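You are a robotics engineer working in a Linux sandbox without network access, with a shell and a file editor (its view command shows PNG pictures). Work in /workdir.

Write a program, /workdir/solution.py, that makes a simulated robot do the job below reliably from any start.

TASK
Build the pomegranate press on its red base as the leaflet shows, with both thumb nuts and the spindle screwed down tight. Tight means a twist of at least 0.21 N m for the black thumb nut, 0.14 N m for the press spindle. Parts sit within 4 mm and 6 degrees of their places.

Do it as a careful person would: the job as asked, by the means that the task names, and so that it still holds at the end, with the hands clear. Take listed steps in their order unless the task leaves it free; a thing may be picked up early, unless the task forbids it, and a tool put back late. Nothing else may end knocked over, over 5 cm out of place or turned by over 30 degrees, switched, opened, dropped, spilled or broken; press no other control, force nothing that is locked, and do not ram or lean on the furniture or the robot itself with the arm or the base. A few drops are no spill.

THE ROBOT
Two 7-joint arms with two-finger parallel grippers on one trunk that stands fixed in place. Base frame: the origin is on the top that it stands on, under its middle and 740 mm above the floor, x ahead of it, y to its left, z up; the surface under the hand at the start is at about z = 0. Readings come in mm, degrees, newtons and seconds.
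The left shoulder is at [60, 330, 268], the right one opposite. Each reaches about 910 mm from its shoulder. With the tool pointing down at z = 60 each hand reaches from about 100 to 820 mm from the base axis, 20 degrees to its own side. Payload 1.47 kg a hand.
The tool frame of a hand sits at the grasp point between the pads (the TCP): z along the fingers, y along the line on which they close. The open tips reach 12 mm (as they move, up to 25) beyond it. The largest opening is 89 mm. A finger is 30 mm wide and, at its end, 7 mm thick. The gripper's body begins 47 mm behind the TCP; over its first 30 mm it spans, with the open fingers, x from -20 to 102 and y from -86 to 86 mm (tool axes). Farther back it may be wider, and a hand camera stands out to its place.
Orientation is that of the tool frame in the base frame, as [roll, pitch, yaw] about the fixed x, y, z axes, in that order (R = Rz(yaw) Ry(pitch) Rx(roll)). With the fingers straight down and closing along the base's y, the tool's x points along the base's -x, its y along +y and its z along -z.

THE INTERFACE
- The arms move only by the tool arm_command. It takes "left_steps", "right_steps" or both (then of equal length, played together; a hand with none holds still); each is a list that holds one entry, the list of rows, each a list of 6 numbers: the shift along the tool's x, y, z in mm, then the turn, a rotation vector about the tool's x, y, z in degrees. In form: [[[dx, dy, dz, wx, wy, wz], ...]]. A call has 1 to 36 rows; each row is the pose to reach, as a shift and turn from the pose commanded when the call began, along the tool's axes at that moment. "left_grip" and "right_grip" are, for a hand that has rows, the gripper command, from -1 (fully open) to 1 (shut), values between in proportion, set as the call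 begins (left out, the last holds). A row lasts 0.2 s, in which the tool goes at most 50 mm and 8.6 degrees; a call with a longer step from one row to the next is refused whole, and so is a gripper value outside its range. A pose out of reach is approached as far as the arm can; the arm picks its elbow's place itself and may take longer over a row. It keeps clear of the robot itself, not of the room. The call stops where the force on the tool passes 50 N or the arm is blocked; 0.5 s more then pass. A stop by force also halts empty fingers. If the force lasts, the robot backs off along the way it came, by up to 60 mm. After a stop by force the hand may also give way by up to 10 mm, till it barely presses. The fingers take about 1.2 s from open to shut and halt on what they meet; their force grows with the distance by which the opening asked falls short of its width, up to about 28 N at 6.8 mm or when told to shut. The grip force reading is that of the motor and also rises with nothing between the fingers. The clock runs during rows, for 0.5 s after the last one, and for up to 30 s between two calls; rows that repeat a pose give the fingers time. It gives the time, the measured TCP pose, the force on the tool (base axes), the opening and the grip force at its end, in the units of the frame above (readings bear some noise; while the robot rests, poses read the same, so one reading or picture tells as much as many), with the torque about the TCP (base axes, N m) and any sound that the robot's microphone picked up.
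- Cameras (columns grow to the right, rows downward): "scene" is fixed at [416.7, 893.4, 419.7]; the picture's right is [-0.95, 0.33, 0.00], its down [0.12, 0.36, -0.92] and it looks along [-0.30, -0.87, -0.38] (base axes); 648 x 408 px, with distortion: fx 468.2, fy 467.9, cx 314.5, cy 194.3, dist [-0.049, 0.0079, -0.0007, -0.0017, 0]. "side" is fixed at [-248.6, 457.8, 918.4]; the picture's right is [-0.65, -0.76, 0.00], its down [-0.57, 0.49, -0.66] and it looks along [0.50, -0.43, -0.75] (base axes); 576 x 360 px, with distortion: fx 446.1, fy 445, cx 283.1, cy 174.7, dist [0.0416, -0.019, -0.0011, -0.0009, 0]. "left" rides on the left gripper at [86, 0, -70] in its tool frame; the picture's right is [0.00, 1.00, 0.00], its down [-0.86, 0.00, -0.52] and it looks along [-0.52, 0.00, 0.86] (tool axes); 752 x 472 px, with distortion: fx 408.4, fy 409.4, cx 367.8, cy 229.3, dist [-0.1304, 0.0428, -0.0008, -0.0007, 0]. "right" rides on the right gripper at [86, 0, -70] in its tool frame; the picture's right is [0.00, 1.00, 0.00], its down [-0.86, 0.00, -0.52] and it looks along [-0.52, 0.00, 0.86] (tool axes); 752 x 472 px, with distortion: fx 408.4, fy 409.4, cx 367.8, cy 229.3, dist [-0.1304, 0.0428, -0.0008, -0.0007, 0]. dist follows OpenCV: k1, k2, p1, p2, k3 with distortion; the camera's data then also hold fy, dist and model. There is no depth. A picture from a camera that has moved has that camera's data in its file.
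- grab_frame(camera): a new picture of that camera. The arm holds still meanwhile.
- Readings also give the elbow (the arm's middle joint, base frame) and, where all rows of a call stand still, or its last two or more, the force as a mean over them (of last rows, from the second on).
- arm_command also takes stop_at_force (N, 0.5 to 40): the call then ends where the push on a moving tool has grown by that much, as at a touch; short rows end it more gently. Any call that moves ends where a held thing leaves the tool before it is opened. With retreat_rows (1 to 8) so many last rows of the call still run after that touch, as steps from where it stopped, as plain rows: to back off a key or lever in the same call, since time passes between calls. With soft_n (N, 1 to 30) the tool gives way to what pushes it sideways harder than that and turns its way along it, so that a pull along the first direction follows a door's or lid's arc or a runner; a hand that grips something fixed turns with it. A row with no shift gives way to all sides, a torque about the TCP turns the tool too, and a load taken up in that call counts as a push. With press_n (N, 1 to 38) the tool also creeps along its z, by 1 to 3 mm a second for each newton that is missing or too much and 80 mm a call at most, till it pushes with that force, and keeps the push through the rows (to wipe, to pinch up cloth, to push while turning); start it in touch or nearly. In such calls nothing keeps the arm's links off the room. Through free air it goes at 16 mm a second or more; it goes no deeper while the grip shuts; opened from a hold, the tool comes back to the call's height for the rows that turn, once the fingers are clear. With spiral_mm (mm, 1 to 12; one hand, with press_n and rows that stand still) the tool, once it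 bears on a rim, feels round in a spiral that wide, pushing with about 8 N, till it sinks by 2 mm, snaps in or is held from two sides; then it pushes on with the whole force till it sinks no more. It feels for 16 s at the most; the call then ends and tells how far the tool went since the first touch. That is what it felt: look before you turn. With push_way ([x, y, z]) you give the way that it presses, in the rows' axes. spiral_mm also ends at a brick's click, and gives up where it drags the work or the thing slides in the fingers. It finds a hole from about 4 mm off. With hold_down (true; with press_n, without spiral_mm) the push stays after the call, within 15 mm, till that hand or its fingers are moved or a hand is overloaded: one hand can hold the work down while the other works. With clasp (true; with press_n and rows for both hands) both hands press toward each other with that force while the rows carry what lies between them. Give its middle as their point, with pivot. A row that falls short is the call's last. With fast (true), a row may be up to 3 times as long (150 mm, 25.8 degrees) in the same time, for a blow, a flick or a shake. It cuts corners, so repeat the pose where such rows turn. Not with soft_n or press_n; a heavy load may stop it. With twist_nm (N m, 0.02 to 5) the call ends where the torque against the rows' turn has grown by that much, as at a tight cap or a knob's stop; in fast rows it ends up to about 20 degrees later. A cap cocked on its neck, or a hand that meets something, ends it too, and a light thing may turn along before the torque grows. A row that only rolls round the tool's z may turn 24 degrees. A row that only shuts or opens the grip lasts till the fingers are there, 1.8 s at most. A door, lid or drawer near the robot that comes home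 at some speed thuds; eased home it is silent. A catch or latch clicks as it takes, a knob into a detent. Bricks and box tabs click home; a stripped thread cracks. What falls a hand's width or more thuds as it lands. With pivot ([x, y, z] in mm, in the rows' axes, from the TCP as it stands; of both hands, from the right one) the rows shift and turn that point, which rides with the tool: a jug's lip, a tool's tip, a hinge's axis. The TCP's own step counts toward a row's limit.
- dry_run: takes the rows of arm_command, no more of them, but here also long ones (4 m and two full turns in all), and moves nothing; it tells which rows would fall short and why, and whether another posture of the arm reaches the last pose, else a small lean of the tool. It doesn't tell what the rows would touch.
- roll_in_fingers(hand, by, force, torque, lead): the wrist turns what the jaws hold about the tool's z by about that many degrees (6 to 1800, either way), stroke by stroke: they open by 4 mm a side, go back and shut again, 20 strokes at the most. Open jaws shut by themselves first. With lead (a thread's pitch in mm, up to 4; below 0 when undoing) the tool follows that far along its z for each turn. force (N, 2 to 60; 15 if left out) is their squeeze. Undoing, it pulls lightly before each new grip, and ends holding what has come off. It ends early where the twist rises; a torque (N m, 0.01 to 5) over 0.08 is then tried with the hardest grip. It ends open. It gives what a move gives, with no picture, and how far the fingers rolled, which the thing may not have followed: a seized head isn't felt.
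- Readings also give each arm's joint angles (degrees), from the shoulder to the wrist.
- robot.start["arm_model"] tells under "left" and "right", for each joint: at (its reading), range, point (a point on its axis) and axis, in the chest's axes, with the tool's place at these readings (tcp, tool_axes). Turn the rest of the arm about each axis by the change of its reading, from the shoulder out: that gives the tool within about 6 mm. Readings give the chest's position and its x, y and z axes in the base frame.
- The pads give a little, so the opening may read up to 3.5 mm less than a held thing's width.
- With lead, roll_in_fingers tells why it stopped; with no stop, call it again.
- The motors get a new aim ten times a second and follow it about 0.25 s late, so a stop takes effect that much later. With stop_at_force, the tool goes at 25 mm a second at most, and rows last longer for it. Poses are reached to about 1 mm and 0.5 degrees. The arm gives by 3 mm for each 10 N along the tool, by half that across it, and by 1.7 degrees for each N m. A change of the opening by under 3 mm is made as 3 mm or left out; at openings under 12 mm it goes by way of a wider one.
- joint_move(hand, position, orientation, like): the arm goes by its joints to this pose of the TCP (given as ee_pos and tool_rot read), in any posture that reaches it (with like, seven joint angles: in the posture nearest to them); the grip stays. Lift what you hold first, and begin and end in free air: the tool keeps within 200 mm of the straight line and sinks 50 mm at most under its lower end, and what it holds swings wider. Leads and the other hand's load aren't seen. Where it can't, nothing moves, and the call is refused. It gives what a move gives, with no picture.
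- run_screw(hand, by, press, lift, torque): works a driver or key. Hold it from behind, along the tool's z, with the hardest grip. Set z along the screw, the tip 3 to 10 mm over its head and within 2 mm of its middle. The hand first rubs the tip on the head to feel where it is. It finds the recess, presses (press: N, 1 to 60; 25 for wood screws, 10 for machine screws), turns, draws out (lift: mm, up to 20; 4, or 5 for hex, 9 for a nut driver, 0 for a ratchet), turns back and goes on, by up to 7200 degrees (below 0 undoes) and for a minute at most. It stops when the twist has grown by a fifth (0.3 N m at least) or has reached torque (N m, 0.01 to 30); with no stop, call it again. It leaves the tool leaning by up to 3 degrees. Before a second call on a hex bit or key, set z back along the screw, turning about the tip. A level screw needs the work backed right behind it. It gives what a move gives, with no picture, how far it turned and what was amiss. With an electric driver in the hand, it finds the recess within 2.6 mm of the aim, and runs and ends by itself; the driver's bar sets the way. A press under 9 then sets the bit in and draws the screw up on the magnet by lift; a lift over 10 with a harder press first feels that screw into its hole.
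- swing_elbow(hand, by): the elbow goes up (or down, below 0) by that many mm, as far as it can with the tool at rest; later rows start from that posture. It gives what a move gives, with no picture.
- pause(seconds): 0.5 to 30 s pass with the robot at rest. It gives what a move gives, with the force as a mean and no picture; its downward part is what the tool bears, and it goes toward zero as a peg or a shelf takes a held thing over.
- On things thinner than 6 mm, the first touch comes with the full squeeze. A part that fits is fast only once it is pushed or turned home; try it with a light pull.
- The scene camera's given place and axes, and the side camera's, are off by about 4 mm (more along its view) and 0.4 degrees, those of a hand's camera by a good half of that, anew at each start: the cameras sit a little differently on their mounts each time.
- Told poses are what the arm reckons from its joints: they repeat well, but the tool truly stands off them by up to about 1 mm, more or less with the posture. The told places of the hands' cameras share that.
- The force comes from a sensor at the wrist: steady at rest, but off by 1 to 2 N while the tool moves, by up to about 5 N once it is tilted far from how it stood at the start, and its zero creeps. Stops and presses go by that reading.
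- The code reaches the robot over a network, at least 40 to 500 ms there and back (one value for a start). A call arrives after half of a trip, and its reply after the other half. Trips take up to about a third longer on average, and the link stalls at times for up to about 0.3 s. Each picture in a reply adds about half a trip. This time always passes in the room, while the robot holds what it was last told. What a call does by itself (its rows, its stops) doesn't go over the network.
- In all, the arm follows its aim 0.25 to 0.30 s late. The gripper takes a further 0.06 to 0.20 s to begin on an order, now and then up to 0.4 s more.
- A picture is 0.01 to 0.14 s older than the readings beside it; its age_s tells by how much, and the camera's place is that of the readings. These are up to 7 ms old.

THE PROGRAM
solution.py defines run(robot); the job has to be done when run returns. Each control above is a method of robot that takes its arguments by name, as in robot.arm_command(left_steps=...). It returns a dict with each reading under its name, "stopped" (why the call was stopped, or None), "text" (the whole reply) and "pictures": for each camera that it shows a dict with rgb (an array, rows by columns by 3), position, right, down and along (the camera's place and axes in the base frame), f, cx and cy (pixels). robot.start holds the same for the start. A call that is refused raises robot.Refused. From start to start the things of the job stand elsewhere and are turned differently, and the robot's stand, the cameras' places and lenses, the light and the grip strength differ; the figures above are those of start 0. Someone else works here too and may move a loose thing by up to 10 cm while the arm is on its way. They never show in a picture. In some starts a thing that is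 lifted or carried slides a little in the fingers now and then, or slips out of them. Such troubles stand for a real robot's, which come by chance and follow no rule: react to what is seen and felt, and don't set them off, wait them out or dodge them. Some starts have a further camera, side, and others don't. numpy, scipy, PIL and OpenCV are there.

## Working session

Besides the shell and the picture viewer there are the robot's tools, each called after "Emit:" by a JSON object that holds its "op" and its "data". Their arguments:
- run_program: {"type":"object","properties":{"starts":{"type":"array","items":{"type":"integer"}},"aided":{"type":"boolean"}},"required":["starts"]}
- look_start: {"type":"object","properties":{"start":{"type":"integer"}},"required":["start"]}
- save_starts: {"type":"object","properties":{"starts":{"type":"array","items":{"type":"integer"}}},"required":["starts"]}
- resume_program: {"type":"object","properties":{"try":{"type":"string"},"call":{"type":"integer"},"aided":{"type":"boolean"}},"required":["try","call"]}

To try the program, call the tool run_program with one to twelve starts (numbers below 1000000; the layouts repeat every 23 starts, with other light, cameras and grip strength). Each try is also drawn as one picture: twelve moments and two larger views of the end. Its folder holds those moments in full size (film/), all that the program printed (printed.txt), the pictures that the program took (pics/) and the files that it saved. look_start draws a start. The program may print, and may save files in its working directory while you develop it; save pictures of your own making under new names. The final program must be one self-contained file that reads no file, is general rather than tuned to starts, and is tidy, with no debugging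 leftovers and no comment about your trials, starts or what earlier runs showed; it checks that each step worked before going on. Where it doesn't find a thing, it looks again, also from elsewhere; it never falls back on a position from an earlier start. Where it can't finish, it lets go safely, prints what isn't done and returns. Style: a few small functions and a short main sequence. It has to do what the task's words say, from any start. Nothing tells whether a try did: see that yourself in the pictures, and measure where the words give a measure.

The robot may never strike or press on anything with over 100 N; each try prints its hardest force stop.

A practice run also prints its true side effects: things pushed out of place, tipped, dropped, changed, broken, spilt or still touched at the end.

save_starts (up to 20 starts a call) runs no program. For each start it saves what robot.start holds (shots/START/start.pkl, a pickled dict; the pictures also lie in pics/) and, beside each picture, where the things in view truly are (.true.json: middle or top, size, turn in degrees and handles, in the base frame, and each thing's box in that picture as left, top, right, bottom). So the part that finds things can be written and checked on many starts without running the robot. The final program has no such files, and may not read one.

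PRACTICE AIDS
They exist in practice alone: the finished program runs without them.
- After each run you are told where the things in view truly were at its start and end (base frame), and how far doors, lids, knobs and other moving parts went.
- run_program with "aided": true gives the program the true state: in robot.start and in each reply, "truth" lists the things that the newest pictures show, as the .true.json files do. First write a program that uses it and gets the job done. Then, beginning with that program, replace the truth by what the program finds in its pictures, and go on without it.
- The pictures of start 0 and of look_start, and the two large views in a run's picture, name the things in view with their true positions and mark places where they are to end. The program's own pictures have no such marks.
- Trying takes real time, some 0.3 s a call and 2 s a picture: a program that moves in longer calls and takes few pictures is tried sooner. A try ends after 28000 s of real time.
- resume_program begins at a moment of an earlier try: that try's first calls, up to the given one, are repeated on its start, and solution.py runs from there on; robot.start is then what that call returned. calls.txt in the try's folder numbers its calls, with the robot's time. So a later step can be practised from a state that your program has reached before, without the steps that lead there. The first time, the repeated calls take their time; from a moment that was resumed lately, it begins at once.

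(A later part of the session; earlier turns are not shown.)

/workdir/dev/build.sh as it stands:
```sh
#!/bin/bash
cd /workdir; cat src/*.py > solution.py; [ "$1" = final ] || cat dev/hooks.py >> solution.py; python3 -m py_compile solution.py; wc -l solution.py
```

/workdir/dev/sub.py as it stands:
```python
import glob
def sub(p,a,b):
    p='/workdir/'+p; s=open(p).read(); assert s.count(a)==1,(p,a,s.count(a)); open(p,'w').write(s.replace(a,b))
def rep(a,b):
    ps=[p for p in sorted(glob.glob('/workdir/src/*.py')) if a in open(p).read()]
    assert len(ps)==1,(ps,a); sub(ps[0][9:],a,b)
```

Emit:
{"op": "run_program", "data": {"starts": [11], "aided": true}}

```text
start 11: the program ran to its end; ended at 637 s after 284 calls; force stops 0; side effects: none; picture: runs/032_start11/film.png
truly, at the start (base frame, mm): red press base middle [267.0, 111.0, 97.0], turned -89.0 degrees; steel juice beaker middle [29.0, -147.0, 26.0], turned -167.0 degrees; black spacer middle [412.0, -225.0, 42.0], turned 174.0 degrees; brass spacer middle [400.0, -331.0, 48.0], turned 174.0 degrees; black spacer middle [406.0, -278.0, 42.0], turned 174.0 degrees; brass spacer middle [394.0, -383.0, 48.0], turned 174.0 degrees; funnel bridge middle [308.0, 378.0, 18.0], turned 3.0 degrees; white drip spout middle [310.0, -234.0, 34.0], turned 174.0 degrees; seed basket middle [219.0, -51.0, 25.0], turned -147.0 degrees; wooden plunger middle [145.0, 131.0, 17.0], turned -166.0 degrees; red crossbar middle [313.0, 293.0, 21.0], turned 3.0 degrees; black thumb nut middle [378.0, 221.0, 9.0], turned -154.0 degrees; black thumb nut middle [381.0, 55.0, 9.0], turned 153.0 degrees; press spindle middle [298.0, -349.0, 46.0], turned -96.0 degrees; leaflet middle [524.0, 66.0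, 133.0], turned -89.0 degrees; bar rest middle [311.0, 338.0, 7.0], turned 3.0 degrees
truly, at the end (base frame, mm): red press base middle [267.0, 111.0, 97.0], turned -89.0 degrees; steel juice beaker middle [-61.0, -185.0, 27.0], turned -51.0 degrees; black spacer middle [412.0, -225.0, 42.0], turned 174.0 degrees; brass spacer middle [400.0, -331.0, 48.0], turned 174.0 degrees; black spacer middle [406.0, -278.0, 42.0], turned 174.0 degrees; brass spacer middle [394.0, -383.0, 48.0], turned 174.0 degrees; funnel bridge middle [308.0, 378.0, 18.0], turned 3.0 degrees; white drip spout middle [310.0, -234.0, 34.0], turned 174.0 degrees; seed basket middle [219.0, -51.0, 25.0], turned -147.0 degrees; wooden plunger middle [-28.0, 129.0, 17.0], turned 161.0 degrees; red crossbar middle [313.0, 293.0, 21.0], turned 3.0 degrees; black thumb nut middle [378.0, 221.0, 9.0], turned -154.0 degrees; black thumb nut middle [381.0, 55.0, 9.0], turned 153.0 degrees; press spindle middle [298.0, -349.0, 46.0], turned -96.0 degrees; press parts board middle [343.0, -298.0, 20.0], turned -96.0 degrees
juice beaker: carrying it was stopped
juice beaker ready
plunger: carrying it was stopped
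plunger ready
```

```bash
cd /workdir; grep -E '#####|^==|elbow|swing<' runs/032_start11/trace.txt | sed -E 's/ F \[[^]]*\] M \[[^]]*\]//' | cut -c1-220; grep -c swing_elbow runs/032_start11/calls.txt; grep swing_elbow runs/032_start11/calls.txt | head
```

```text
==  juice beaker right grasp yaw 0 lean 30 goal yaw 90
  swing<lift t=127.6 r [  35.2 -146.8  276.2] 180.0 w 55.2 [47, -73, 26, 151, 25, 100, 60] 
  swing<lift t=129.6 r [ -51.  -177.9  289.9] -140.2 w 55.2 [66, -76, 28, 148, 28, 104, 42] 
  elbow swing<lift t=131.2 r [ -50.3 -177.5  290.1] -140.3 w 55.2 [112, -61, 8, 150, 7, 91, 76] OUT OF REACH
  swing<lift t=132.8 r [ -50.3 -177.4  289.9] -140.2 w 55.2 [112, -67, 34, 152, -3, 89, 88] 
  elbow swing<lift t=134.4 r [ -50.8 -176.7  290.7] -140.1 w 55.2 [152, -52, 9, 150, -24, 97, 117] OUT OF REACH
##### DROP juice beaker [ -21.3 -153.    36.7]
##### juice beaker: carrying it was stopped 160
==  juice beaker right grasp yaw 10 lean 30 goal yaw 80 STRAY from [ -64.1 -182.9   26.5] tilt 90 hand 61 -> [267.2 111.9  20. ] tilt 0 hand 30 pad [ 0.  0. 36.]
  swing<move_joints t=279.9 r [260.3  98.4 300. ] 1.4 w 88.9 [67, -1, -2, 106, 0, 75, -116] 
  swing<move_joints t=288.1 r [ -80.8 -193.9  290.4] -141.6 w 88.9 [62, -82, 32, 146, 34, 111, 42] 
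  elbow swing<move_joints t=289.9 r [ -80.7 -193.8  290.3] -141.5 w 88.9 [120, -60, 9, 150, 8, 90, 86] OUT OF REACH
  swing<move_joints t=292.1 r [ -81.2 -194.1  290.5] -141.5 w 88.9 [112, -47, 56, 144, -16, 98, 104] 
  elbow swing<move_joints t=293.8 r [ -81.  -194.3  290.5] -141.4 w 88.9 [162, -24, 15, 141, -30, 111, 131] OUT OF REACH
  swing<carry t=324.4 r [ -80.7 -193.8  275.5] -141.5 w 55.2 [150, -61, -9, 152, -8, 88, 108] 
  swing<carry t=331.6 r [259.8 112.3 277.3] 1.3 w 55.2 [175, -59, -72, 103, -56, 98, -76] 
  elbow swing<carry t=333.4 r [259.8 112.2 277. ] 1.2 w 55.2 [172, -5, -104, 107, -5, 71, -112] OUT OF REACH
  swing<carry t=335.0 r [259.8 111.9 276.9] 1.4 w 55.2 [170, 32, -105, 121, 5, 54, -117] 
  elbow swing<carry t=336.2 r [259.5 112.3 276.9] 1.4 w 55.2 [175, 24, -106, 121, -5, 54, -110] OUT OF REACH
##### juice beaker ready 405
  swing<put_back t=341.0 r [259.4 112.9 276.6] 1.6 w 55.2 [144, 8, -82, 107, 8, 72, -122] 
  swing<put_back t=348.1 r [ -80.5 -193.7  276.2] -141.4 w 55.2 [78, -75, 30, 150, 29, 101, 54] 
  elbow swing<put_back t=349.7 r [ -80.4 -193.8  275.8] -141.4 w 55.2 [119, -61, 11, 152, 9, 88, 85] OUT OF REACH
  swing<put_back t=352.0 r [ -80.6 -194.4  275.9] -141.4 w 55.2 [111, -49, 58, 146, -14, 96, 104] 
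  elbow swing<put_back t=353.4 r [ -80.5 -194.2  275.8] -141.4 w 55.2 [144, -27, 32, 144, -27, 105, 126] OUT OF REACH
==  plunger left grasp yaw -10 lean 15 goal yaw -10
  swing<lift t=414.3 l [149.8 130.  276.1] 170.0 w 24.9 [52, -55, 9, 150, 7, 84, 47] 
  swing<lift t=416.8 l [-53.1 147.1 289.9] 139.9 w 24.9 [74, -64, 27, 146, 24, 95, 49] 
  elbow swing<lift t=416.8 l [-53.1 147.1 289.9] 139.9 w 24.9 [74, -64, 27, 146, 24, 95, 49] 
  swing<lift t=418.4 l [-52.4 147.3 289.6] 140.1 w 24.9 [80, -86, 46, 151, 18, 87, 57] 
  elbow swing<lift t=420.2 l [-52.6 147.1 290. ] 140.1 w 24.9 [139, -50, 13, 150, -23, 90, 109] OUT OF REACH
##### DROP plunger [-27.9 126.6  27.8]
##### plunger: carrying it was stopped 478
==  plunger left grasp yaw -20 lean 15 goal yaw -10 STRAY from [-27.7 128.9  17. ] tilt 0 hand 15 -> [267.7 111.8 131. ] tilt 0 hand 15 pad [ 0.   0.  31.5]
  swing<carry t=604.4 l [268.7 114.4 276.1] -119.1 w 24.9 [33, -38, 2, 144, 17, 74, 90] 
  elbow swing<carry t=604.4 l [268.7 114.4 276.1] -119.1 w 24.9 [33, -38, 2, 144, 17, 74, 90] 
  swing<carry t=605.2 l [268.7 114.3 276. ] -119.0 w 24.9 [33, -38, 2, 144, 17, 74, 90] 
  elbow swing<carry t=605.2 l [268.7 114.3 276. ] -119.0 w 24.9 [33, -38, 2, 144, 17, 74, 90] 
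##### plunger ready 718
  swing<put_back t=619.5 l [-30.6 129.5 276.2] -19.9 w 24.9 [127, -50, 2, 149, -13, 86, -70] 
  elbow swing<put_back t=619.5 l [-30.6 129.5 276.2] -19.9 w 24.9 [127, -50, 2, 149, -13, 86, -70] 
  swing<put_back t=620.4 l [-30.4 129.6 275.8] -19.8 w 24.9 [127, -50, 2, 149, -13, 86, -70] 
  elbow swing<put_back t=620.4 l [-30.4 129.6 275.8] -19.8 w 24.9 [127, -50, 2, 149, -13, 86, -70] 
9
60 131.2 s swing_elbow
62 134.4 s swing_elbow
121 289.9 s swing_elbow
123 293.8 s swing_elbow
145 333.4 s swing_elbow
147 336.2 s swing_elbow
154 349.7 s swing_elbow
156 353.4 s swing_elbow
190 420.2 s swing_elbow
```

```bash
cd /workdir && PYTHONPATH=dev python3 - <<'E'
from sub import rep
rep("if lean < -65 or abs(twist) > 35:","if abs(twist) - lean > 95:")
E
dev/build.sh final; cat dev/lib.py | head -20; cd dev; (timeout 500 python3 t_plan.py 0 1 2 3 4 5 6 7 8 9 10 11 > ../tmp/p1.txt 2>&1 & timeout 500 python3 t_plan.py 12 13 14 15 16 17 18 19 20 21 22 > ../tmp/p2.txt 2>&1; wait); cat ../tmp/p1.txt ../tmp/p2.txt; cd ..; python3 tmp/unused.py
```

```text
1538 solution.py
import sys,glob,pickle,os; sys.path.insert(0,'/workdir/dev')
for f in sorted(glob.glob('/workdir/src/*.py')): exec(compile(open(f).read(),f,'exec'))
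from data import *
from m import montage
np.set_printoptions(precision=2,suppress=True,linewidth=200)
NAMES={'red press base':BASE,'steel juice beaker':BEAKER,'black spacer':BLACK,'brass spacer':BRASS,'funnel bridge':BRIDGE,'white drip spout':SPOUT,'seed basket':BASKET,'wooden plunger':PLUNGER,'red crossbar':CROSSBAR,'black thumb nut':NUT,'press spindle':SPINDLE,'steel mill crown':CROWN}
def tpose(t): return pose(*t['centre'][:2],t['foot_top_z'][0],yaw=t['yaw'])
def mounts(L):
    return {h:[camera_mount(e['pic'],e['w']) for e in L if e['hand']==h and e['w']>85][0] if 0 else camera_mount(*[(e['pic'],e['w']) for e in L if e['hand']==h][0]) for h in('left','right')}
def view(e,M): return View(e['pic'],pose(*e['pos'],*e['rpy']),M[e['hand']],e['w'])
def draw(v,items,crop=150,scale=2):
    im=cv2.resize(np.ascontiguousarray(v.lens['rgb'][...,::-1]),None,fx=scale,fy=scale,interpolation=cv2.INTER_CUBIC); U=[]
    for E in items:
        if not len(E): continue
        u=(v.pixels(E[:,:3])+.5)*scale-.5; U.append(u)
        for a in u: cv2.circle(im,(int(round(a[0])),int(round(a[1]))),1,(0,255,0),-1)
    if crop and U:
        u=np.vstack(U); c=((u.min(0)+u.max(0))/2).astype(int); k=crop*scale; im=np.pad(im,((k,k),(k,k),(0,0)))[c[1]:c[1]+2*k,c[0]:c[0]+2*k]
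    return im
_log=log
0 [236.  93.] -89 be r30:15 sp r38:10 sp r38:17 br l12:14 sp r0:14 ba r0:15 pl l15:8 sp r0:17 sp r0:18 cr l6:16 nu l0:8 nu l0:11 sp r0:20
1 [255. 122.] -90 be r30:15 sp r38:11 sp r38:17 br l6:16 sp l0:15 ba l0:21 pl l0:13 sp r0:17 sp r0:18 cr l0:17 nu l0:6 nu l0:13 sp r0:20
2 [245. 104.] -84 be r30:15 sp r38:17 sp r38:17 br l6:16 sp r0:14 ba r15:18 pl l15:8 sp r0:17 sp r0:18 cr l0:17 nu l0:10 nu r0:7 sp r6:20
3 [308. 170.] -101 be r0:15 sp r38:16 sp r38:17 br l6:15 sp l0:15 ba l0:21 pl l15:9 sp r0:17 sp r0:18 cr l12:15 nu l0:5 nu l0:9 sp r0:20
4 [242. 111.] -86 be r0:17 sp r38:17 sp r38:17 br l6:15 sp r0:14 ba r0:7 pl l0:12 sp r0:17 sp r0:18 cr l6:15 nu l0:12 nu l0:8 sp r0:20
5 [244. 113.] -95 be r30:15 sp r38:17 sp r38:17 br l12:13 sp r0:14 ba r0:20 pl l15:8 sp r0:17 sp r0:18 cr l18:15(20) nu l0:13 nu r0:12 sp r0:21
6 [256.  89.] -94 be r30:15 sp r38:17 sp r38:17 br l12:12 sp r0:14 ba r0:20 pl l0:12 sp r0:17 sp r0:18 cr l12:15 nu l0:13 nu l0:10 sp r6:19
7 [256.  90.] -101 be r30:15 sp r38:17 sp r38:17 br l6:15 sp r0:14 ba l15:17 pl l15:9 sp r0:17 sp r0:18 cr l12:15(20) nu l0:13 nu l0:11 sp r6:19
8 [240.  94.] -97 be r30:15 sp r38:17 sp r38:17 br l6:16 sp r0:14 ba r15:18 pl l15:8 sp r0:17 sp r0:18 cr l0:17 nu l0:13 nu l0:13 sp r0:20
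9 [241. 117.] -88 be r30:15 sp r38:17 sp r38:17 br l12:14 sp r0:14 ba l15:16 pl l15:9 sp r0:17 sp r0:18 cr l12:15 nu l0:6 nu r0:12 sp r6:20
10 [375. 130.] -90 be r0:20 sp r38:17 sp r38:17 br l6:16 sp l0:15 ba l0:21 pl l15:9 sp r0:17 sp r0:18 cr l0:17 nu l0:10 nu l0:8 sp r0:20
11 [267. 111.] -89 be r30:15 sp r38:15 sp r38:17 br l6:16 sp r0:14 ba r0:21 pl l0:12 sp r0:17 sp r0:18 cr l0:17 nu l0:13 nu l0:13 sp r0:20
12 [297. 148.] -96 be r30:15 sp r38:17 sp r38:17 br l6:16 sp l0:15 ba l15:18 pl l15:9 sp r0:17 sp r0:18 cr l12:15 nu l0:13 nu l0:7 sp r0:20
13 [253.  86.] -91 be r30:15 sp r38:17 sp r38:17 br l6:16 sp r0:14 ba r15:17 pl l30:6 sp r0:17 sp r0:18 cr l0:17 nu l0:13 nu l0:13 sp r6:19
14 [243. 141.] -91 be r30:15 sp r38:17 sp r38:17 br l6:15 sp r0:14 ba l0:16 pl l15:9 sp r0:17 sp r0:18 cr l0:17 nu l0:13 nu l0:13 sp r0:15
15 [254. 115.] -81 be r0:20 sp r38:17 sp r38:17 br l0:14 sp r0:14 ba r15:18 pl l15:8 sp r0:17 sp r0:18 cr r18:15 nu l0:12 nu l0:12 sp r6:19
16 [251.  97.] -84 be r30:15 sp r38:17 sp r38:17 br l6:16 sp r0:14 ba l0:20 pl l15:9 sp r0:17 sp r0:18 cr l0:17 nu l0:8 nu l0:13 sp r6:19
17 [248. 135.] -100 be l0:20 sp l38:17 sp l38:17 br l12:14 sp r0:14 ba r15:18 pl l0:12 sp r0:17 sp r0:18 cr l12:15 nu l0:7 nu l0:13 sp r0:20
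18 [270. 128.] -93 be r30:15 sp r38:17 sp r38:17 br l6:16 sp r0:14 ba r0:19 pl l15:8 sp r0:17 sp r0:18 cr l18:7(36) nu l6:3 nu r0:4 sp r6:20
19 [241. 108.] -95 be r0:20 sp r38:17 sp r38:17 br l6:16 sp r0:14 ba l0:17 pl l15:9 sp r0:17 sp r0:18 cr l0:17 nu l0:12 nu l0:13 sp r0:20
20 [232. 113.] -91 be r30:15 sp r38:5 sp r38:13 br l6:3 sp l0:15 ba l0:11 pl l15:9 sp r0:17 sp r0:18 cr l0:7(-36) nu l0:12 nu r0:8 sp r0:21
21 [241. 138.] -93 be r30:15 sp r38:17 sp r38:17 br l6:15 sp l0:15 ba l0:17 pl l15:9 sp r0:17 sp r0:18 cr l0:17 nu l0:13 nu l0:13 sp r0:17
22 [234. 139.] -87 be r30:15 sp r38:17 sp r38:17 br l6:16 sp r0:14 ba r0:21 pl r0:13 sp r15:17 sp r0:18 cr l0:17 nu l0:12 nu l0:13 sp r0:10
```

Emit:
{"op": "run_program", "data": {"starts": [112,113,114,115,116,117,118,119,120,121,122,123]}}

```text
start 112: the program ran to its end; ended at 1633 s after 868 calls; force stops 0; side effects: none; picture: runs/033_start112/film.png
truly, at the start (base frame, mm): red press base middle [232.0, 113.0, 97.0], turned -91.0 degrees; steel juice beaker middle [216.0, -255.0, 26.0], turned 163.0 degrees; black spacer middle [422.0, -210.0, 42.0], turned -178.0 degrees; brass spacer middle [426.0, -315.0, 48.0], turned -178.0 degrees; black spacer middle [424.0, -262.0, 42.0], turned -178.0 degrees; brass spacer middle [428.0, -368.0, 48.0], turned -178.0 degrees; funnel bridge middle [358.0, 416.0, 18.0], turned 2.0 degrees; white drip spout middle [323.0, -233.0, 34.0], turned -178.0 degrees; seed basket middle [104.0, 35.0, 25.0], turned -162.0 degrees; wooden plunger middle [101.0, 184.0, 17.0], turned -150.0 degrees; red crossbar middle [362.0, 331.0, 21.0], turned 2.0 degrees; black thumb nut middle [340.0, 195.0, 9.0], turned 178.0 degrees; black thumb nut middle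 [348.0, 128.0, 9.0], turned 159.0 degrees; press spindle middle [327.0, -348.0, 46.0], turned -88.0 degrees; leaflet middle [516.0, 49.0, 133.0], turned -93.0 degrees; bar rest middle [360.0, 376.0, 7.0], turned 2.0 degrees
truly, at the end (base frame, mm): red press base middle [232.0, 113.0, 97.0], turned -91.0 degrees; steel juice beaker middle [233.0, 114.0, 46.0], turned -128.0 degrees; black spacer middle [233.0, 191.0, 53.0], turned -133.0 degrees; brass spacer middle [234.0, 190.0, 133.0], turned -174.0 degrees; black spacer middle [231.0, 35.0, 53.0], turned 32.0 degrees; brass spacer middle [231.0, 35.0, 133.0], turned -38.0 degrees; funnel bridge middle [232.0, 113.0, 90.0], turned -91.0 degrees; white drip spout middle [232.0, 113.0, 91.0], turned 31.0 degrees; seed basket middle [232.0, 112.0, 124.0], turned 126.0 degrees; wooden plunger middle [232.0, 112.0, 148.0], turned -80.0 degrees; red crossbar middle [233.0, 113.0, 179.0], turned -91.0 degrees; black thumb nut middle [233.0, 191.0, 195.0], turned -73.0 degrees; black thumb nut middle [231.0, 35.0, 195.0], turned -163.0 degrees; press spindle middle [233.0, 113.0, 193.0], turned 109.0 degrees; peppercorn jar middle [365.0, 595.0, 74.0], turned 180.0 degrees; steel mill crown middle [270.0, 500.0, 25.0], turned 180.0 degrees
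juice beaker: in place
black spacer: in place
black spacer: in place
funnel bridge: in place
drip spout: in place
seed basket: in place
plunger: in place
brass spacer: in place
brass spacer: carrying it was stopped
brass spacer: in place
crossbar: in place
thumb nut: in place
thumb nut: in place
spindle: in place
The press is built.

start 113: the program ran to its end; ended at 1548 s after 824 calls; force stops 0; side effects: none; picture: runs/033_start113/film.png
truly, at the start (base frame, mm): red press base middle [241.0, 138.0, 97.0], turned -93.0 degrees; steel juice beaker middle [167.0, -197.0, 26.0], turned 174.0 degrees; black spacer middle [415.0, -215.0, 42.0], turned 178.0 degrees; brass spacer middle [410.0, -321.0, 48.0], turned 178.0 degrees; black spacer middle [413.0, -268.0, 42.0], turned 178.0 degrees; brass spacer middle [408.0, -374.0, 48.0], turned 178.0 degrees; funnel bridge middle [326.0, 399.0, 18.0], turned -11.0 degrees; white drip spout middle [314.0, -231.0, 34.0], turned 178.0 degrees; seed basket middle [129.0, 43.0, 25.0], turned -161.0 degrees; wooden plunger middle [100.0, 201.0, 17.0], turned -170.0 degrees; red crossbar middle [311.0, 316.0, 21.0], turned -11.0 degrees; black thumb nut middle [347.0, 183.0, 9.0], turned -154.0 degrees; black thumb nut middle [356.0, 43.0, 9.0], turned 165.0 degrees; press spindle middle [309.0, -345.0, 46.0], turned -92.0 degrees; leaflet middle [520.0, 99.0, 133.0], turned -90.0 degrees; bar rest middle [319.0, 360.0, 7.0], turned -11.0 degrees
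truly, at the end (base frame, mm): red press base middle [241.0, 138.0, 97.0], turned -93.0 degrees; steel juice beaker middle [241.0, 138.0, 46.0], turned 40.0 degrees; black spacer middle [246.0, 216.0, 53.0], turned 43.0 degrees; brass spacer middle [247.0, 216.0, 133.0], turned 175.0 degrees; black spacer middle [237.0, 60.0, 53.0], turned 44.0 degrees; brass spacer middle [236.0, 60.0, 133.0], turned 124.0 degrees; funnel bridge middle [241.0, 138.0, 90.0], turned -93.0 degrees; white drip spout middle [240.0, 139.0, 91.0], turned 144.0 degrees; seed basket middle [240.0, 139.0, 124.0], turned 175.0 degrees; wooden plunger middle [241.0, 139.0, 148.0], turned 75.0 degrees; red crossbar middle [241.0, 138.0, 179.0], turned 86.0 degrees; black thumb nut middle [246.0, 216.0, 195.0], turned -69.0 degrees; black thumb nut middle [237.0, 60.0, 195.0], turned -108.0 degrees; press spindle middle [241.0, 138.0, 192.0], turned 107.0 degrees; rock salt jar middle [270.0, 595.0, 74.0], turned -180.0 degrees; peppercorn jar middle [365.0, 595.0, 74.0], turned -180.0 degrees
juice beaker: in place
black spacer: in place
black spacer: in place
funnel bridge: in place
drip spout: in place
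seed basket: in place
plunger: in place
brass spacer: in place
brass spacer: in place
crossbar: in place
thumb nut: in place
thumb nut: in place
spindle: in place
The press is built.

start 114: the program ran to its end; ended at 2315 s after 1118 calls; force stops 0; side effects: none; picture: runs/033_start114/film.png
truly, at the start (base frame, mm): red press base middle [234.0, 139.0, 97.0], turned -87.0 degrees; steel juice beaker middle [77.0, -197.0, 26.0], turned -149.0 degrees; black spacer middle [358.0, -170.0, 42.0], turned 179.0 degrees; brass spacer middle [356.0, -276.0, 48.0], turned 179.0 degrees; black spacer middle [357.0, -223.0, 42.0], turned 179.0 degrees; brass spacer middle [355.0, -329.0, 48.0], turned 179.0 degrees; funnel bridge middle [304.0, 415.0, 18.0], turned 0.0 degrees; white drip spout middle [257.0, -188.0, 34.0], turned 179.0 degrees; seed basket middle [213.0, -41.0, 25.0], turned -165.0 degrees; wooden plunger middle [112.0, 57.0, 17.0], turned -171.0 degrees; red crossbar middle [304.0, 330.0, 21.0], turned 0.0 degrees; black thumb nut middle [335.0, 42.0, 9.0], turned -171.0 degrees; black thumb nut middle [379.0, 130.0, 9.0], turned 179.0 degrees; press spindle middle [255.0, -303.0, 46.0], turned -91.0 degrees; leaflet middle [509.0, 58.0, 133.0], turned -91.0 degrees; steel mill crown middle [365.0, 500.0, 25.0], turned 180.0 degrees
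truly, at the end (base frame, mm): red press base middle [234.0, 139.0, 97.0], turned -87.0 degrees; steel juice beaker middle [235.0, 140.0, 46.0], turned 134.0 degrees; black spacer middle [230.0, 218.0, 53.0], turned 52.0 degrees; brass spacer middle [230.0, 217.0, 133.0], turned -168.0 degrees; black spacer middle [238.0, 62.0, 53.0], turned 96.0 degrees; brass spacer middle [238.0, 61.0, 133.0], turned -169.0 degrees; funnel bridge middle [233.0, 140.0, 90.0], turned -87.0 degrees; white drip spout middle [234.0, 140.0, 91.0], turned 172.0 degrees; seed basket middle [235.0, 141.0, 124.0], turned 168.0 degrees; wooden plunger middle [235.0, 140.0, 148.0], turned 122.0 degrees; red crossbar middle [234.0, 138.0, 179.0], turned -87.0 degrees; black thumb nut middle [238.0, 61.0, 195.0], turned -100.0 degrees; black thumb nut middle [230.0, 217.0, 195.0], turned 178.0 degrees; press spindle middle [234.0, 138.0, 192.0], turned 113.0 degrees; rock salt jar middle [270.0, 595.0, 74.0], turned 180.0 degrees; peppercorn jar middle [365.0, 595.0, 74.0], turned 180.0 degrees
juice beaker: in place
black spacer: in place
black spacer: it has slid in the fingers
black spacer: in place
funnel bridge: in place
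drip spout: in place
seed basket: in place
plunger: in place
brass spacer: in place
brass spacer: lifting it was stopped
brass spacer: in place
crossbar: in place
thumb nut: carrying it was stopped
thumb nut: in place
thumb nut: in place
spindle: in place
The press is built.

start 115: the program ran to its end; ended at 1606 s after 939 calls; force stops 0; side effects: none; picture: runs/033_start115/film.png
truly, at the start (base frame, mm): red press base middle [236.0, 93.0, 97.0], turned -89.0 degrees; steel juice beaker middle [129.0, -240.0, 26.0], turned -178.0 degrees; black spacer middle [403.0, -221.0, 42.0], turned 173.0 degrees; brass spacer middle [390.0, -326.0, 48.0], turned 173.0 degrees; black spacer middle [396.0, -274.0, 42.0], turned 173.0 degrees; brass spacer middle [383.0, -379.0, 48.0], turned 173.0 degrees; funnel bridge middle [242.0, 378.0, 18.0], turned 21.0 degrees; white drip spout middle [301.0, -229.0, 34.0], turned 173.0 degrees; seed basket middle [125.0, 38.0, 25.0], turned -168.0 degrees; wooden plunger middle [118.0, 176.0, 17.0], turned -153.0 degrees; red crossbar middle [273.0, 298.0, 21.0], turned 21.0 degrees; black thumb nut middle [362.0, 210.0, 9.0], turned 151.0 degrees; black thumb nut middle [361.0, 15.0, 9.0], turned 180.0 degrees; press spindle middle [287.0, -343.0, 46.0], turned -97.0 degrees; leaflet middle [519.0, 84.0, 133.0], turned -87.0 degrees; steel mill crown middle [365.0, 500.0, 25.0], turned 180.0 degrees
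truly, at the end (base frame, mm): red press base middle [236.0, 92.0, 97.0], turned -89.0 degrees; steel juice beaker middle [236.0, 92.0, 46.0], turned -76.0 degrees; black spacer middle [235.0, 171.0, 53.0], turned 23.0 degrees; brass spacer middle [235.0, 170.0, 133.0], turned -173.0 degrees; black spacer middle [237.0, 14.0, 53.0], turned 45.0 degrees; brass spacer middle [237.0, 14.0, 133.0], turned 24.0 degrees; funnel bridge middle [236.0, 93.0, 90.0], turned -89.0 degrees; white drip spout middle [237.0, 92.0, 91.0], turned 134.0 degrees; seed basket middle [237.0, 91.0, 124.0], turned -16.0 degrees; wooden plunger middle [238.0, 91.0, 148.0], turned 149.0 degrees; red crossbar middle [236.0, 92.0, 179.0], turned -89.0 degrees; black thumb nut middle [235.0, 170.0, 195.0], turned 42.0 degrees; black thumb nut middle [237.0, 14.0, 195.0], turned 32.0 degrees; press spindle middle [236.0, 92.0, 192.0], turned 111.0 degrees; rock salt jar middle [270.0, 595.0, 74.0], turned 180.0 degrees; peppercorn jar middle [365.0, 595.0, 74.0], turned 180.0 degrees
juice beaker: in place
black spacer: in place
black spacer: in place
funnel bridge: in place
drip spout: in place
seed basket: in place
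plunger: in place
brass spacer: in place
brass spacer: carrying it was stopped
brass spacer: in place
crossbar: in place
thumb nut: in place
thumb nut: in place
spindle: in place
The press is built.

start 116: the program ran to its end; ended at 1593 s after 849 calls; force stops 0; side effects: none; picture: runs/033_start116/film.png
truly, at the start (base frame, mm): red press base middle [255.0, 122.0, 97.0], turned -90.0 degrees; steel juice beaker middle [77.0, -190.0, 26.0], turned -153.0 degrees; black spacer middle [427.0, -211.0, 42.0], turned 179.0 degrees; brass spacer middle [424.0, -317.0, 48.0], turned 179.0 degrees; black spacer middle [425.0, -264.0, 42.0], turned 179.0 degrees; brass spacer middle [423.0, -370.0, 48.0], turned 179.0 degrees; funnel bridge middle [314.0, 406.0, 18.0], turned 0.0 degrees; white drip spout middle [326.0, -228.0, 34.0], turned 179.0 degrees; seed basket middle [197.0, -32.0, 25.0], turned -173.0 degrees; wooden plunger middle [115.0, 58.0, 17.0], turned -170.0 degrees; red crossbar middle [315.0, 321.0, 21.0], turned 0.0 degrees; black thumb nut middle [377.0, 151.0, 9.0], turned 162.0 degrees; black thumb nut middle [376.0, 37.0, 9.0], turned -160.0 degrees; press spindle middle [324.0, -343.0, 46.0], turned -91.0 degrees; leaflet middle [523.0, 99.0, 133.0], turned -91.0 degrees; bar rest middle [315.0, 366.0, 7.0], turned 0.0 degrees
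truly, at the end (base frame, mm): red press base middle [255.0, 123.0, 97.0], turned -90.0 degrees; steel juice beaker middle [255.0, 123.0, 46.0], turned -123.0 degrees; black spacer middle [255.0, 201.0, 53.0], turned 28.0 degrees; brass spacer middle [256.0, 200.0, 133.0], turned -173.0 degrees; black spacer middle [255.0, 45.0, 53.0], turned 39.0 degrees; brass spacer middle [254.0, 45.0, 133.0], turned 142.0 degrees; funnel bridge middle [255.0, 122.0, 90.0], turned -90.0 degrees; white drip spout middle [256.0, 122.0, 91.0], turned -102.0 degrees; seed basket middle [255.0, 122.0, 124.0], turned -163.0 degrees; wooden plunger middle [256.0, 122.0, 148.0], turned 109.0 degrees; red crossbar middle [255.0, 122.0, 179.0], turned -90.0 degrees; black thumb nut middle [256.0, 201.0, 195.0], turned -59.0 degrees; black thumb nut middle [255.0, 45.0, 195.0], turned 57.0 degrees; press spindle middle [255.0, 122.0, 192.0], turned 110.0 degrees; rock salt jar middle [270.0, 595.0, 74.0], turned 180.0 degrees; peppercorn jar middle [365.0, 595.0, 74.0], turned 180.0 degrees
juice beaker: in place
black spacer: in place
black spacer: in place
funnel bridge: in place
drip spout: in place
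seed basket: in place
plunger: in place
brass spacer: in place
brass spacer: in place
crossbar: in place
thumb nut: in place
thumb nut: in place
spindle: in place
The press is built.

start 117: the program ran to its end; ended at 1688 s after 920 calls; force stops 0; side effects: none; picture: runs/033_start117/film.png
truly, at the start (base frame, mm): red press base middle [245.0, 104.0, 97.0], turned -84.0 degrees; steel juice beaker middle [64.0, -200.0, 26.0], turned -162.0 degrees; black spacer middle [365.0, -216.0, 42.0], turned 176.0 degrees; brass spacer middle [359.0, -322.0, 48.0], turned 176.0 degrees; black spacer middle [362.0, -269.0, 42.0], turned 176.0 degrees; brass spacer middle [355.0, -375.0, 48.0], turned 176.0 degrees; funnel bridge middle [258.0, 395.0, 18.0], turned 16.0 degrees; white drip spout middle [264.0, -230.0, 34.0], turned 176.0 degrees; seed basket middle [102.0, 57.0, 25.0], turned 177.0 degrees; wooden plunger middle [125.0, 138.0, 17.0], turned 152.0 degrees; red crossbar middle [281.0, 313.0, 21.0], turned 16.0 degrees; black thumb nut middle [355.0, 148.0, 9.0], turned 169.0 degrees; black thumb nut middle [359.0, 96.0, 9.0], turned -167.0 degrees; press spindle middle [257.0, -344.0, 46.0], turned -94.0 degrees; leaflet middle [512.0, 80.0, 133.0], turned -93.0 degrees; steel mill crown middle [365.0, 500.0, 25.0], turned 180.0 degrees
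truly, at the end (base frame, mm): red press base middle [245.0, 104.0, 97.0], turned -84.0 degrees; steel juice beaker middle [245.0, 104.0, 46.0], turned -4.0 degrees; black spacer middle [236.0, 182.0, 53.0], turned 53.0 degrees; brass spacer middle [236.0, 181.0, 133.0], turned -166.0 degrees; black spacer middle [253.0, 27.0, 53.0], turned 85.0 degrees; brass spacer middle [254.0, 27.0, 133.0], turned 133.0 degrees; funnel bridge middle [245.0, 105.0, 90.0], turned -84.0 degrees; white drip spout middle [245.0, 105.0, 91.0], turned 135.0 degrees; seed basket middle [246.0, 105.0, 124.0], turned 63.0 degrees; wooden plunger middle [246.0, 105.0, 148.0], turned -91.0 degrees; red crossbar middle [245.0, 103.0, 179.0], turned -84.0 degrees; black thumb nut middle [237.0, 182.0, 195.0], turned -62.0 degrees; black thumb nut middle [254.0, 27.0, 195.0], turned -71.0 degrees; press spindle middle [245.0, 103.0, 193.0], turned 117.0 degrees; rock salt jar middle [270.0, 595.0, 74.0], turned 180.0 degrees; peppercorn jar middle [365.0, 595.0, 74.0], turned 180.0 degrees
juice beaker: it is not where it was
juice beaker: in place
black spacer: in place
black spacer: lifting it was stopped
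black spacer: in place
funnel bridge: in place
drip spout: in place
seed basket: in place
plunger: in place
brass spacer: in place
brass spacer: in place
crossbar: in place
thumb nut: in place
thumb nut: in place
spindle: in place
The press is built.

start 118: the program ran to its end; ended at 1330 s after 797 calls; force stops 0; side effects: none; picture: runs/033_start118/film.png
truly, at the start (base frame, mm): red press base middle [308.0, 170.0, 97.0], turned -101.0 degrees; steel juice beaker middle [106.0, -70.0, 26.0], turned -170.0 degrees; black spacer middle [448.0, -163.0, 42.0], turned -175.0 degrees; brass spacer middle [457.0, -268.0, 48.0], turned -175.0 degrees; black spacer middle [452.0, -215.0, 42.0], turned -175.0 degrees; brass spacer middle [461.0, -321.0, 48.0], turned -175.0 degrees; funnel bridge middle [227.0, 440.0, 18.0], turned 9.0 degrees; white drip spout middle [350.0, -191.0, 34.0], turned -175.0 degrees; seed basket middle [164.0, 84.0, 25.0], turned -170.0 degrees; wooden plunger middle [155.0, 200.0, 17.0], turned 144.0 degrees; red crossbar middle [240.0, 356.0, 21.0], turned 9.0 degrees; black thumb nut middle [415.0, 220.0, 9.0], turned 180.0 degrees; black thumb nut middle [415.0, 150.0, 9.0], turned 180.0 degrees; press spindle middle [360.0, -305.0, 46.0], turned -85.0 degrees; leaflet middle [554.0, 121.0, 133.0], turned -88.0 degrees; steel mill crown middle [415.0, 550.0, 25.0], turned 180.0 degrees
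truly, at the end (base frame, mm): red press base middle [308.0, 170.0, 97.0], turned -101.0 degrees; steel juice beaker middle [308.0, 171.0, 46.0], turned -171.0 degrees; black spacer middle [322.0, 247.0, 53.0], turned 36.0 degrees; brass spacer middle [322.0, 247.0, 133.0], turned 165.0 degrees; black spacer middle [293.0, 93.0, 53.0], turned 36.0 degrees; brass spacer middle [293.0, 94.0, 133.0], turned 133.0 degrees; funnel bridge middle [308.0, 170.0, 90.0], turned -101.0 degrees; white drip spout middle [307.0, 170.0, 91.0], turned -156.0 degrees; seed basket middle [308.0, 169.0, 124.0], turned -1.0 degrees; wooden plunger middle [308.0, 169.0, 148.0], turned 123.0 degrees; red crossbar middle [307.0, 171.0, 179.0], turned 79.0 degrees; black thumb nut middle [322.0, 247.0, 195.0], turned -48.0 degrees; black thumb nut middle [293.0, 94.0, 195.0], turned -170.0 degrees; press spindle middle [307.0, 171.0, 193.0], turned 99.0 degrees; rock salt jar middle [320.0, 645.0, 74.0], turned 180.0 degrees; steel mill crown middle [320.0, 550.0, 25.0], turned 180.0 degrees
juice beaker: in place
black spacer: in place
black spacer: in place
funnel bridge: in place
drip spout: in place
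seed basket: in place
plunger: in place
brass spacer: in place
brass spacer: in place
crossbar: in place
thumb nut: in place
thumb nut: in place
spindle: in place
The press is built.

start 119: the program ran to its end; ended at 1697 s after 958 calls; force stops 0; side effects: none; picture: runs/033_start119/film.png
truly, at the start (base frame, mm): red press base middle [242.0, 111.0, 97.0], turned -86.0 degrees; steel juice beaker middle [101.0, -116.0, 26.0], turned -165.0 degrees; black spacer middle [384.0, -210.0, 42.0], turned -173.0 degrees; brass spacer middle [397.0, -316.0, 48.0], turned -173.0 degrees; black spacer middle [390.0, -263.0, 42.0], turned -173.0 degrees; brass spacer middle [403.0, -368.0, 48.0], turned -173.0 degrees; funnel bridge middle [248.0, 393.0, 18.0], turned -1.0 degrees; white drip spout middle [287.0, -242.0, 34.0], turned -173.0 degrees; seed basket middle [99.0, 27.0, 25.0], turned -164.0 degrees; wooden plunger middle [97.0, 124.0, 17.0], turned 151.0 degrees; red crossbar middle [246.0, 308.0, 21.0], turned -1.0 degrees; black thumb nut middle [369.0, 215.0, 9.0], turned -167.0 degrees; black thumb nut middle [374.0, 65.0, 9.0], turned 153.0 degrees; press spindle middle [301.0, -356.0, 46.0], turned -83.0 degrees; leaflet middle [529.0, 89.0, 133.0], turned -90.0 degrees; steel mill crown middle [365.0, 500.0, 25.0], turned -180.0 degrees
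truly, at the end (base frame, mm): red press base middle [242.0, 111.0, 97.0], turned -86.0 degrees; steel juice beaker middle [242.0, 111.0, 46.0], turned -156.0 degrees; black spacer middle [236.0, 189.0, 53.0], turned 52.0 degrees; brass spacer middle [236.0, 189.0, 133.0], turned -168.0 degrees; black spacer middle [247.0, 33.0, 53.0], turned 51.0 degrees; brass spacer middle [247.0, 33.0, 133.0], turned -32.0 degrees; funnel bridge middle [242.0, 111.0, 90.0], turned -86.0 degrees; white drip spout middle [242.0, 110.0, 91.0], turned -129.0 degrees; seed basket middle [241.0, 110.0, 124.0], turned 17.0 degrees; wooden plunger middle [241.0, 110.0, 148.0], turned 96.0 degrees; red crossbar middle [242.0, 110.0, 179.0], turned -86.0 degrees; black thumb nut middle [236.0, 188.0, 195.0], turned 56.0 degrees; black thumb nut middle [247.0, 33.0, 195.0], turned -1.0 degrees; press spindle middle [242.0, 110.0, 193.0], turned 104.0 degrees; rock salt jar middle [270.0, 595.0, 74.0], turned -180.0 degrees; peppercorn jar middle [365.0, 595.0, 74.0], turned -180.0 degrees
juice beaker: lifting it was stopped
juice beaker: in place
black spacer: in place
black spacer: in place
funnel bridge: in place
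drip spout: in place
seed basket: lifting it was stopped
seed basket: in place
plunger: in place
brass spacer: in place
brass spacer: in place
crossbar: in place
thumb nut: in place
thumb nut: in place
spindle: in place
The press is built.

start 120: the program ran to its end; ended at 1508 s after 824 calls; force stops 0; side effects: none; picture: runs/033_start120/film.png
truly, at the start (base frame, mm): red press base middle [244.0, 113.0, 97.0], turned -96.0 degrees; steel juice beaker middle [157.0, -233.0, 26.0], turned -149.0 degrees; black spacer middle [372.0, -208.0, 42.0], turned -178.0 degrees; brass spacer middle [376.0, -314.0, 48.0], turned -178.0 degrees; black spacer middle [374.0, -261.0, 42.0], turned -178.0 degrees; brass spacer middle [379.0, -367.0, 48.0], turned -178.0 degrees; funnel bridge middle [245.0, 371.0, 18.0], turned 2.0 degrees; white drip spout middle [273.0, -232.0, 34.0], turned -178.0 degrees; seed basket middle [119.0, 65.0, 25.0], turned 171.0 degrees; wooden plunger middle [116.0, 166.0, 17.0], turned 154.0 degrees; red crossbar middle [248.0, 286.0, 21.0], turned 2.0 degrees; black thumb nut middle [380.0, 235.0, 9.0], turned -169.0 degrees; black thumb nut middle [344.0, 176.0, 9.0], turned -179.0 degrees; press spindle middle [278.0, -347.0, 46.0], turned -88.0 degrees; leaflet middle [517.0, 146.0, 133.0], turned -92.0 degrees; steel mill crown middle [365.0, 500.0, 25.0], turned 180.0 degrees
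truly, at the end (base frame, mm): red press base middle [244.0, 113.0, 97.0], turned -96.0 degrees; steel juice beaker middle [244.0, 113.0, 46.0], turned 95.0 degrees; black spacer middle [251.0, 191.0, 53.0], turned 42.0 degrees; brass spacer middle [251.0, 192.0, 133.0], turned -178.0 degrees; black spacer middle [236.0, 35.0, 53.0], turned 41.0 degrees; brass spacer middle [236.0, 35.0, 133.0], turned -42.0 degrees; funnel bridge middle [243.0, 113.0, 90.0], turned -96.0 degrees; white drip spout middle [243.0, 113.0, 91.0], turned -144.0 degrees; seed basket middle [244.0, 114.0, 124.0], turned -55.0 degrees; wooden plunger middle [244.0, 114.0, 148.0], turned 59.0 degrees; red crossbar middle [244.0, 113.0, 179.0], turned -96.0 degrees; black thumb nut middle [236.0, 36.0, 195.0], turned -175.0 degrees; black thumb nut middle [251.0, 191.0, 195.0], turned -102.0 degrees; press spindle middle [244.0, 113.0, 193.0], turned 104.0 degrees; rock salt jar middle [270.0, 595.0, 74.0], turned 180.0 degrees; peppercorn jar middle [365.0, 595.0, 74.0], turned 180.0 degrees
juice beaker: in place
black spacer: in place
black spacer: in place
funnel bridge: in place
drip spout: in place
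seed basket: in place
plunger: in place
brass spacer: in place
brass spacer: in place
crossbar: in place
thumb nut: in place
thumb nut: in place
spindle: in place
The press is built.

start 121: the program ran to its end; ended at 2225 s after 1145 calls; force stops 0; side effects: none; picture: runs/033_start121/film.png
truly, at the start (base frame, mm): red press base middle [256.0, 89.0, 97.0], turned -94.0 degrees; steel juice beaker middle [65.0, -158.0, 26.0], turned 141.0 degrees; black spacer middle [364.0, -203.0, 42.0], turned 176.0 degrees; brass spacer middle [357.0, -309.0, 48.0], turned 176.0 degrees; black spacer middle [360.0, -256.0, 42.0], turned 176.0 degrees; brass spacer middle [353.0, -361.0, 48.0], turned 176.0 degrees; funnel bridge middle [219.0, 395.0, 18.0], turned 17.0 degrees; white drip spout middle [263.0, -216.0, 34.0], turned 176.0 degrees; seed basket middle [145.0, -7.0, 25.0], turned 173.0 degrees; wooden plunger middle [89.0, 106.0, 17.0], turned 169.0 degrees; red crossbar middle [244.0, 313.0, 21.0], turned 17.0 degrees; black thumb nut middle [360.0, 225.0, 9.0], turned -147.0 degrees; black thumb nut middle [380.0, 71.0, 9.0], turned 169.0 degrees; press spindle middle [255.0, -331.0, 46.0], turned -94.0 degrees; leaflet middle [518.0, 135.0, 133.0], turned -90.0 degrees; press parts board middle [299.0, -279.0, 20.0], turned -94.0 degrees
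truly, at the end (base frame, mm): red press base middle [256.0, 89.0, 97.0], turned -94.0 degrees; steel juice beaker middle [255.0, 89.0, 46.0], turned 157.0 degrees; black spacer middle [261.0, 167.0, 53.0], turned 43.0 degrees; brass spacer middle [261.0, 167.0, 133.0], turned 173.0 degrees; black spacer middle [250.0, 11.0, 53.0], turned 43.0 degrees; brass spacer middle [250.0, 11.0, 133.0], turned 122.0 degrees; funnel bridge middle [256.0, 89.0, 90.0], turned -94.0 degrees; white drip spout middle [257.0, 89.0, 91.0], turned 162.0 degrees; seed basket middle [257.0, 89.0, 124.0], turned -126.0 degrees; wooden plunger middle [257.0, 89.0, 148.0], turned -75.0 degrees; red crossbar middle [256.0, 88.0, 179.0], turned -94.0 degrees; black thumb nut middle [261.0, 167.0, 195.0], turned 41.0 degrees; black thumb nut middle [251.0, 11.0, 195.0], turned 5.0 degrees; press spindle middle [256.0, 88.0, 193.0], turned 106.0 degrees; rock salt jar middle [270.0, 595.0, 74.0], turned 180.0 degrees; peppercorn jar middle [365.0, 595.0, 74.0], turned 180.0 degrees
juice beaker: in place
black spacer: in place
black spacer: in place
funnel bridge: in place
drip spout: in place
seed basket: carrying it was stopped
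seed basket: it has shifted in the fingers
seed basket: it is not where it was
seed basket: in place
plunger: in place
brass spacer: in place
brass spacer: in place
crossbar: in place
thumb nut: in place
thumb nut: in place
spindle: in place
The press is built.

start 122: the program ran to its end; ended at 2250 s after 1085 calls; force stops 0; side effects: none; picture: runs/033_start122/film.png
truly, at the start (base frame, mm): red press base middle [256.0, 90.0, 97.0], turned -101.0 degrees; steel juice beaker middle [99.0, -224.0, 26.0], turned -173.0 degrees; black spacer middle [376.0, -198.0, 42.0], turned 178.0 degrees; brass spacer middle [372.0, -304.0, 48.0], turned 178.0 degrees; black spacer middle [374.0, -251.0, 42.0], turned 178.0 degrees; brass spacer middle [370.0, -357.0, 48.0], turned 178.0 degrees; funnel bridge middle [257.0, 358.0, 18.0], turned -32.0 degrees; white drip spout middle [276.0, -214.0, 34.0], turned 178.0 degrees; seed basket middle [95.0, 77.0, 25.0], turned 151.0 degrees; wooden plunger middle [90.0, 161.0, 17.0], turned -177.0 degrees; red crossbar middle [213.0, 285.0, 21.0], turned -32.0 degrees; black thumb nut middle [375.0, 212.0, 9.0], turned 177.0 degrees; black thumb nut middle [376.0, 77.0, 9.0], turned 177.0 degrees; press spindle middle [271.0, -329.0, 46.0], turned -92.0 degrees; press parts board middle [313.0, -275.0, 20.0], turned -92.0 degrees; leaflet middle [518.0, 153.0, 133.0], turned -93.0 degrees
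truly, at the end (base frame, mm): red press base middle [256.0, 90.0, 97.0], turned -101.0 degrees; steel juice beaker middle [255.0, 90.0, 46.0], turned -94.0 degrees; black spacer middle [270.0, 167.0, 53.0], turned 37.0 degrees; brass spacer middle [270.0, 167.0, 133.0], turned 177.0 degrees; black spacer middle [242.0, 14.0, 53.0], turned 39.0 degrees; brass spacer middle [241.0, 14.0, 133.0], turned 117.0 degrees; funnel bridge middle [256.0, 90.0, 90.0], turned -101.0 degrees; white drip spout middle [255.0, 91.0, 91.0], turned 117.0 degrees; seed basket middle [255.0, 90.0, 124.0], turned -137.0 degrees; wooden plunger middle [256.0, 90.0, 148.0], turned 164.0 degrees; red crossbar middle [256.0, 91.0, 179.0], turned 79.0 degrees; black thumb nut middle [270.0, 167.0, 195.0], turned -174.0 degrees; black thumb nut middle [241.0, 14.0, 195.0], turned 15.0 degrees; press spindle middle [256.0, 91.0, 192.0], turned 109.0 degrees; rock salt jar middle [270.0, 595.0, 74.0], turned -180.0 degrees; peppercorn jar middle [365.0, 595.0, 74.0], turned -180.0 degrees
juice beaker: in place
black spacer: in place
black spacer: in place
funnel bridge: in place
drip spout: in place
seed basket: it is not where it was
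seed basket: in place
plunger: carrying it was stopped
plunger: the fingers missed it
plunger: in place
brass spacer: in place
brass spacer: in place
crossbar: in place
thumb nut: in place
thumb nut: in place
spindle: in place
The press is built.

start 123: the program ran to its end; ended at 1555 s after 868 calls; force stops 0; side effects: none; picture: runs/033_start123/film.png
truly, at the start (base frame, mm): red press base middle [240.0, 94.0, 97.0], turned -97.0 degrees; steel juice beaker middle [109.0, -200.0, 26.0], turned -159.0 degrees; black spacer middle [384.0, -208.0, 42.0], turned -173.0 degrees; brass spacer middle [397.0, -313.0, 48.0], turned -173.0 degrees; black spacer middle [391.0, -261.0, 42.0], turned -173.0 degrees; brass spacer middle [404.0, -366.0, 48.0], turned -173.0 degrees; funnel bridge middle [328.0, 359.0, 18.0], turned -6.0 degrees; white drip spout middle [288.0, -240.0, 34.0], turned -173.0 degrees; seed basket middle [101.0, 48.0, 25.0], turned 175.0 degrees; wooden plunger middle [102.0, 155.0, 17.0], turned 167.0 degrees; red crossbar middle [319.0, 274.0, 21.0], turned -6.0 degrees; black thumb nut middle [354.0, 199.0, 9.0], turned 158.0 degrees; black thumb nut middle [344.0, 128.0, 9.0], turned -168.0 degrees; press spindle middle [302.0, -355.0, 46.0], turned -83.0 degrees; leaflet middle [524.0, 50.0, 133.0], turned -90.0 degrees; bar rest middle [324.0, 319.0, 7.0], turned -6.0 degrees
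truly, at the end (base frame, mm): red press base middle [240.0, 94.0, 97.0], turned -97.0 degrees; steel juice beaker middle [239.0, 94.0, 46.0], turned -76.0 degrees; black spacer middle [249.0, 172.0, 53.0], turned 41.0 degrees; brass spacer middle [249.0, 171.0, 133.0], turned 171.0 degrees; black spacer middle [231.0, 17.0, 53.0], turned 41.0 degrees; brass spacer middle [231.0, 17.0, 133.0], turned 136.0 degrees; funnel bridge middle [241.0, 94.0, 90.0], turned -97.0 degrees; white drip spout middle [240.0, 94.0, 91.0], turned -99.0 degrees; seed basket middle [241.0, 94.0, 124.0], turned 49.0 degrees; wooden plunger middle [241.0, 94.0, 148.0], turned 170.0 degrees; red crossbar middle [241.0, 94.0, 179.0], turned 83.0 degrees; black thumb nut middle [232.0, 17.0, 195.0], turned -20.0 degrees; black thumb nut middle [249.0, 172.0, 195.0], turned -93.0 degrees; press spindle middle [241.0, 94.0, 193.0], turned 103.0 degrees; rock salt jar middle [270.0, 595.0, 74.0], turned 180.0 degrees; steel mill crown middle [270.0, 500.0, 25.0], turned 180.0 degrees
juice beaker: in place
black spacer: in place
black spacer: in place
funnel bridge: in place
drip spout: in place
seed basket: in place
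plunger: in place
brass spacer: in place
brass spacer: in place
crossbar: in place
thumb nut: in place
thumb nut: it is not where it was
thumb nut: in place
spindle: in place
The press is built.
```

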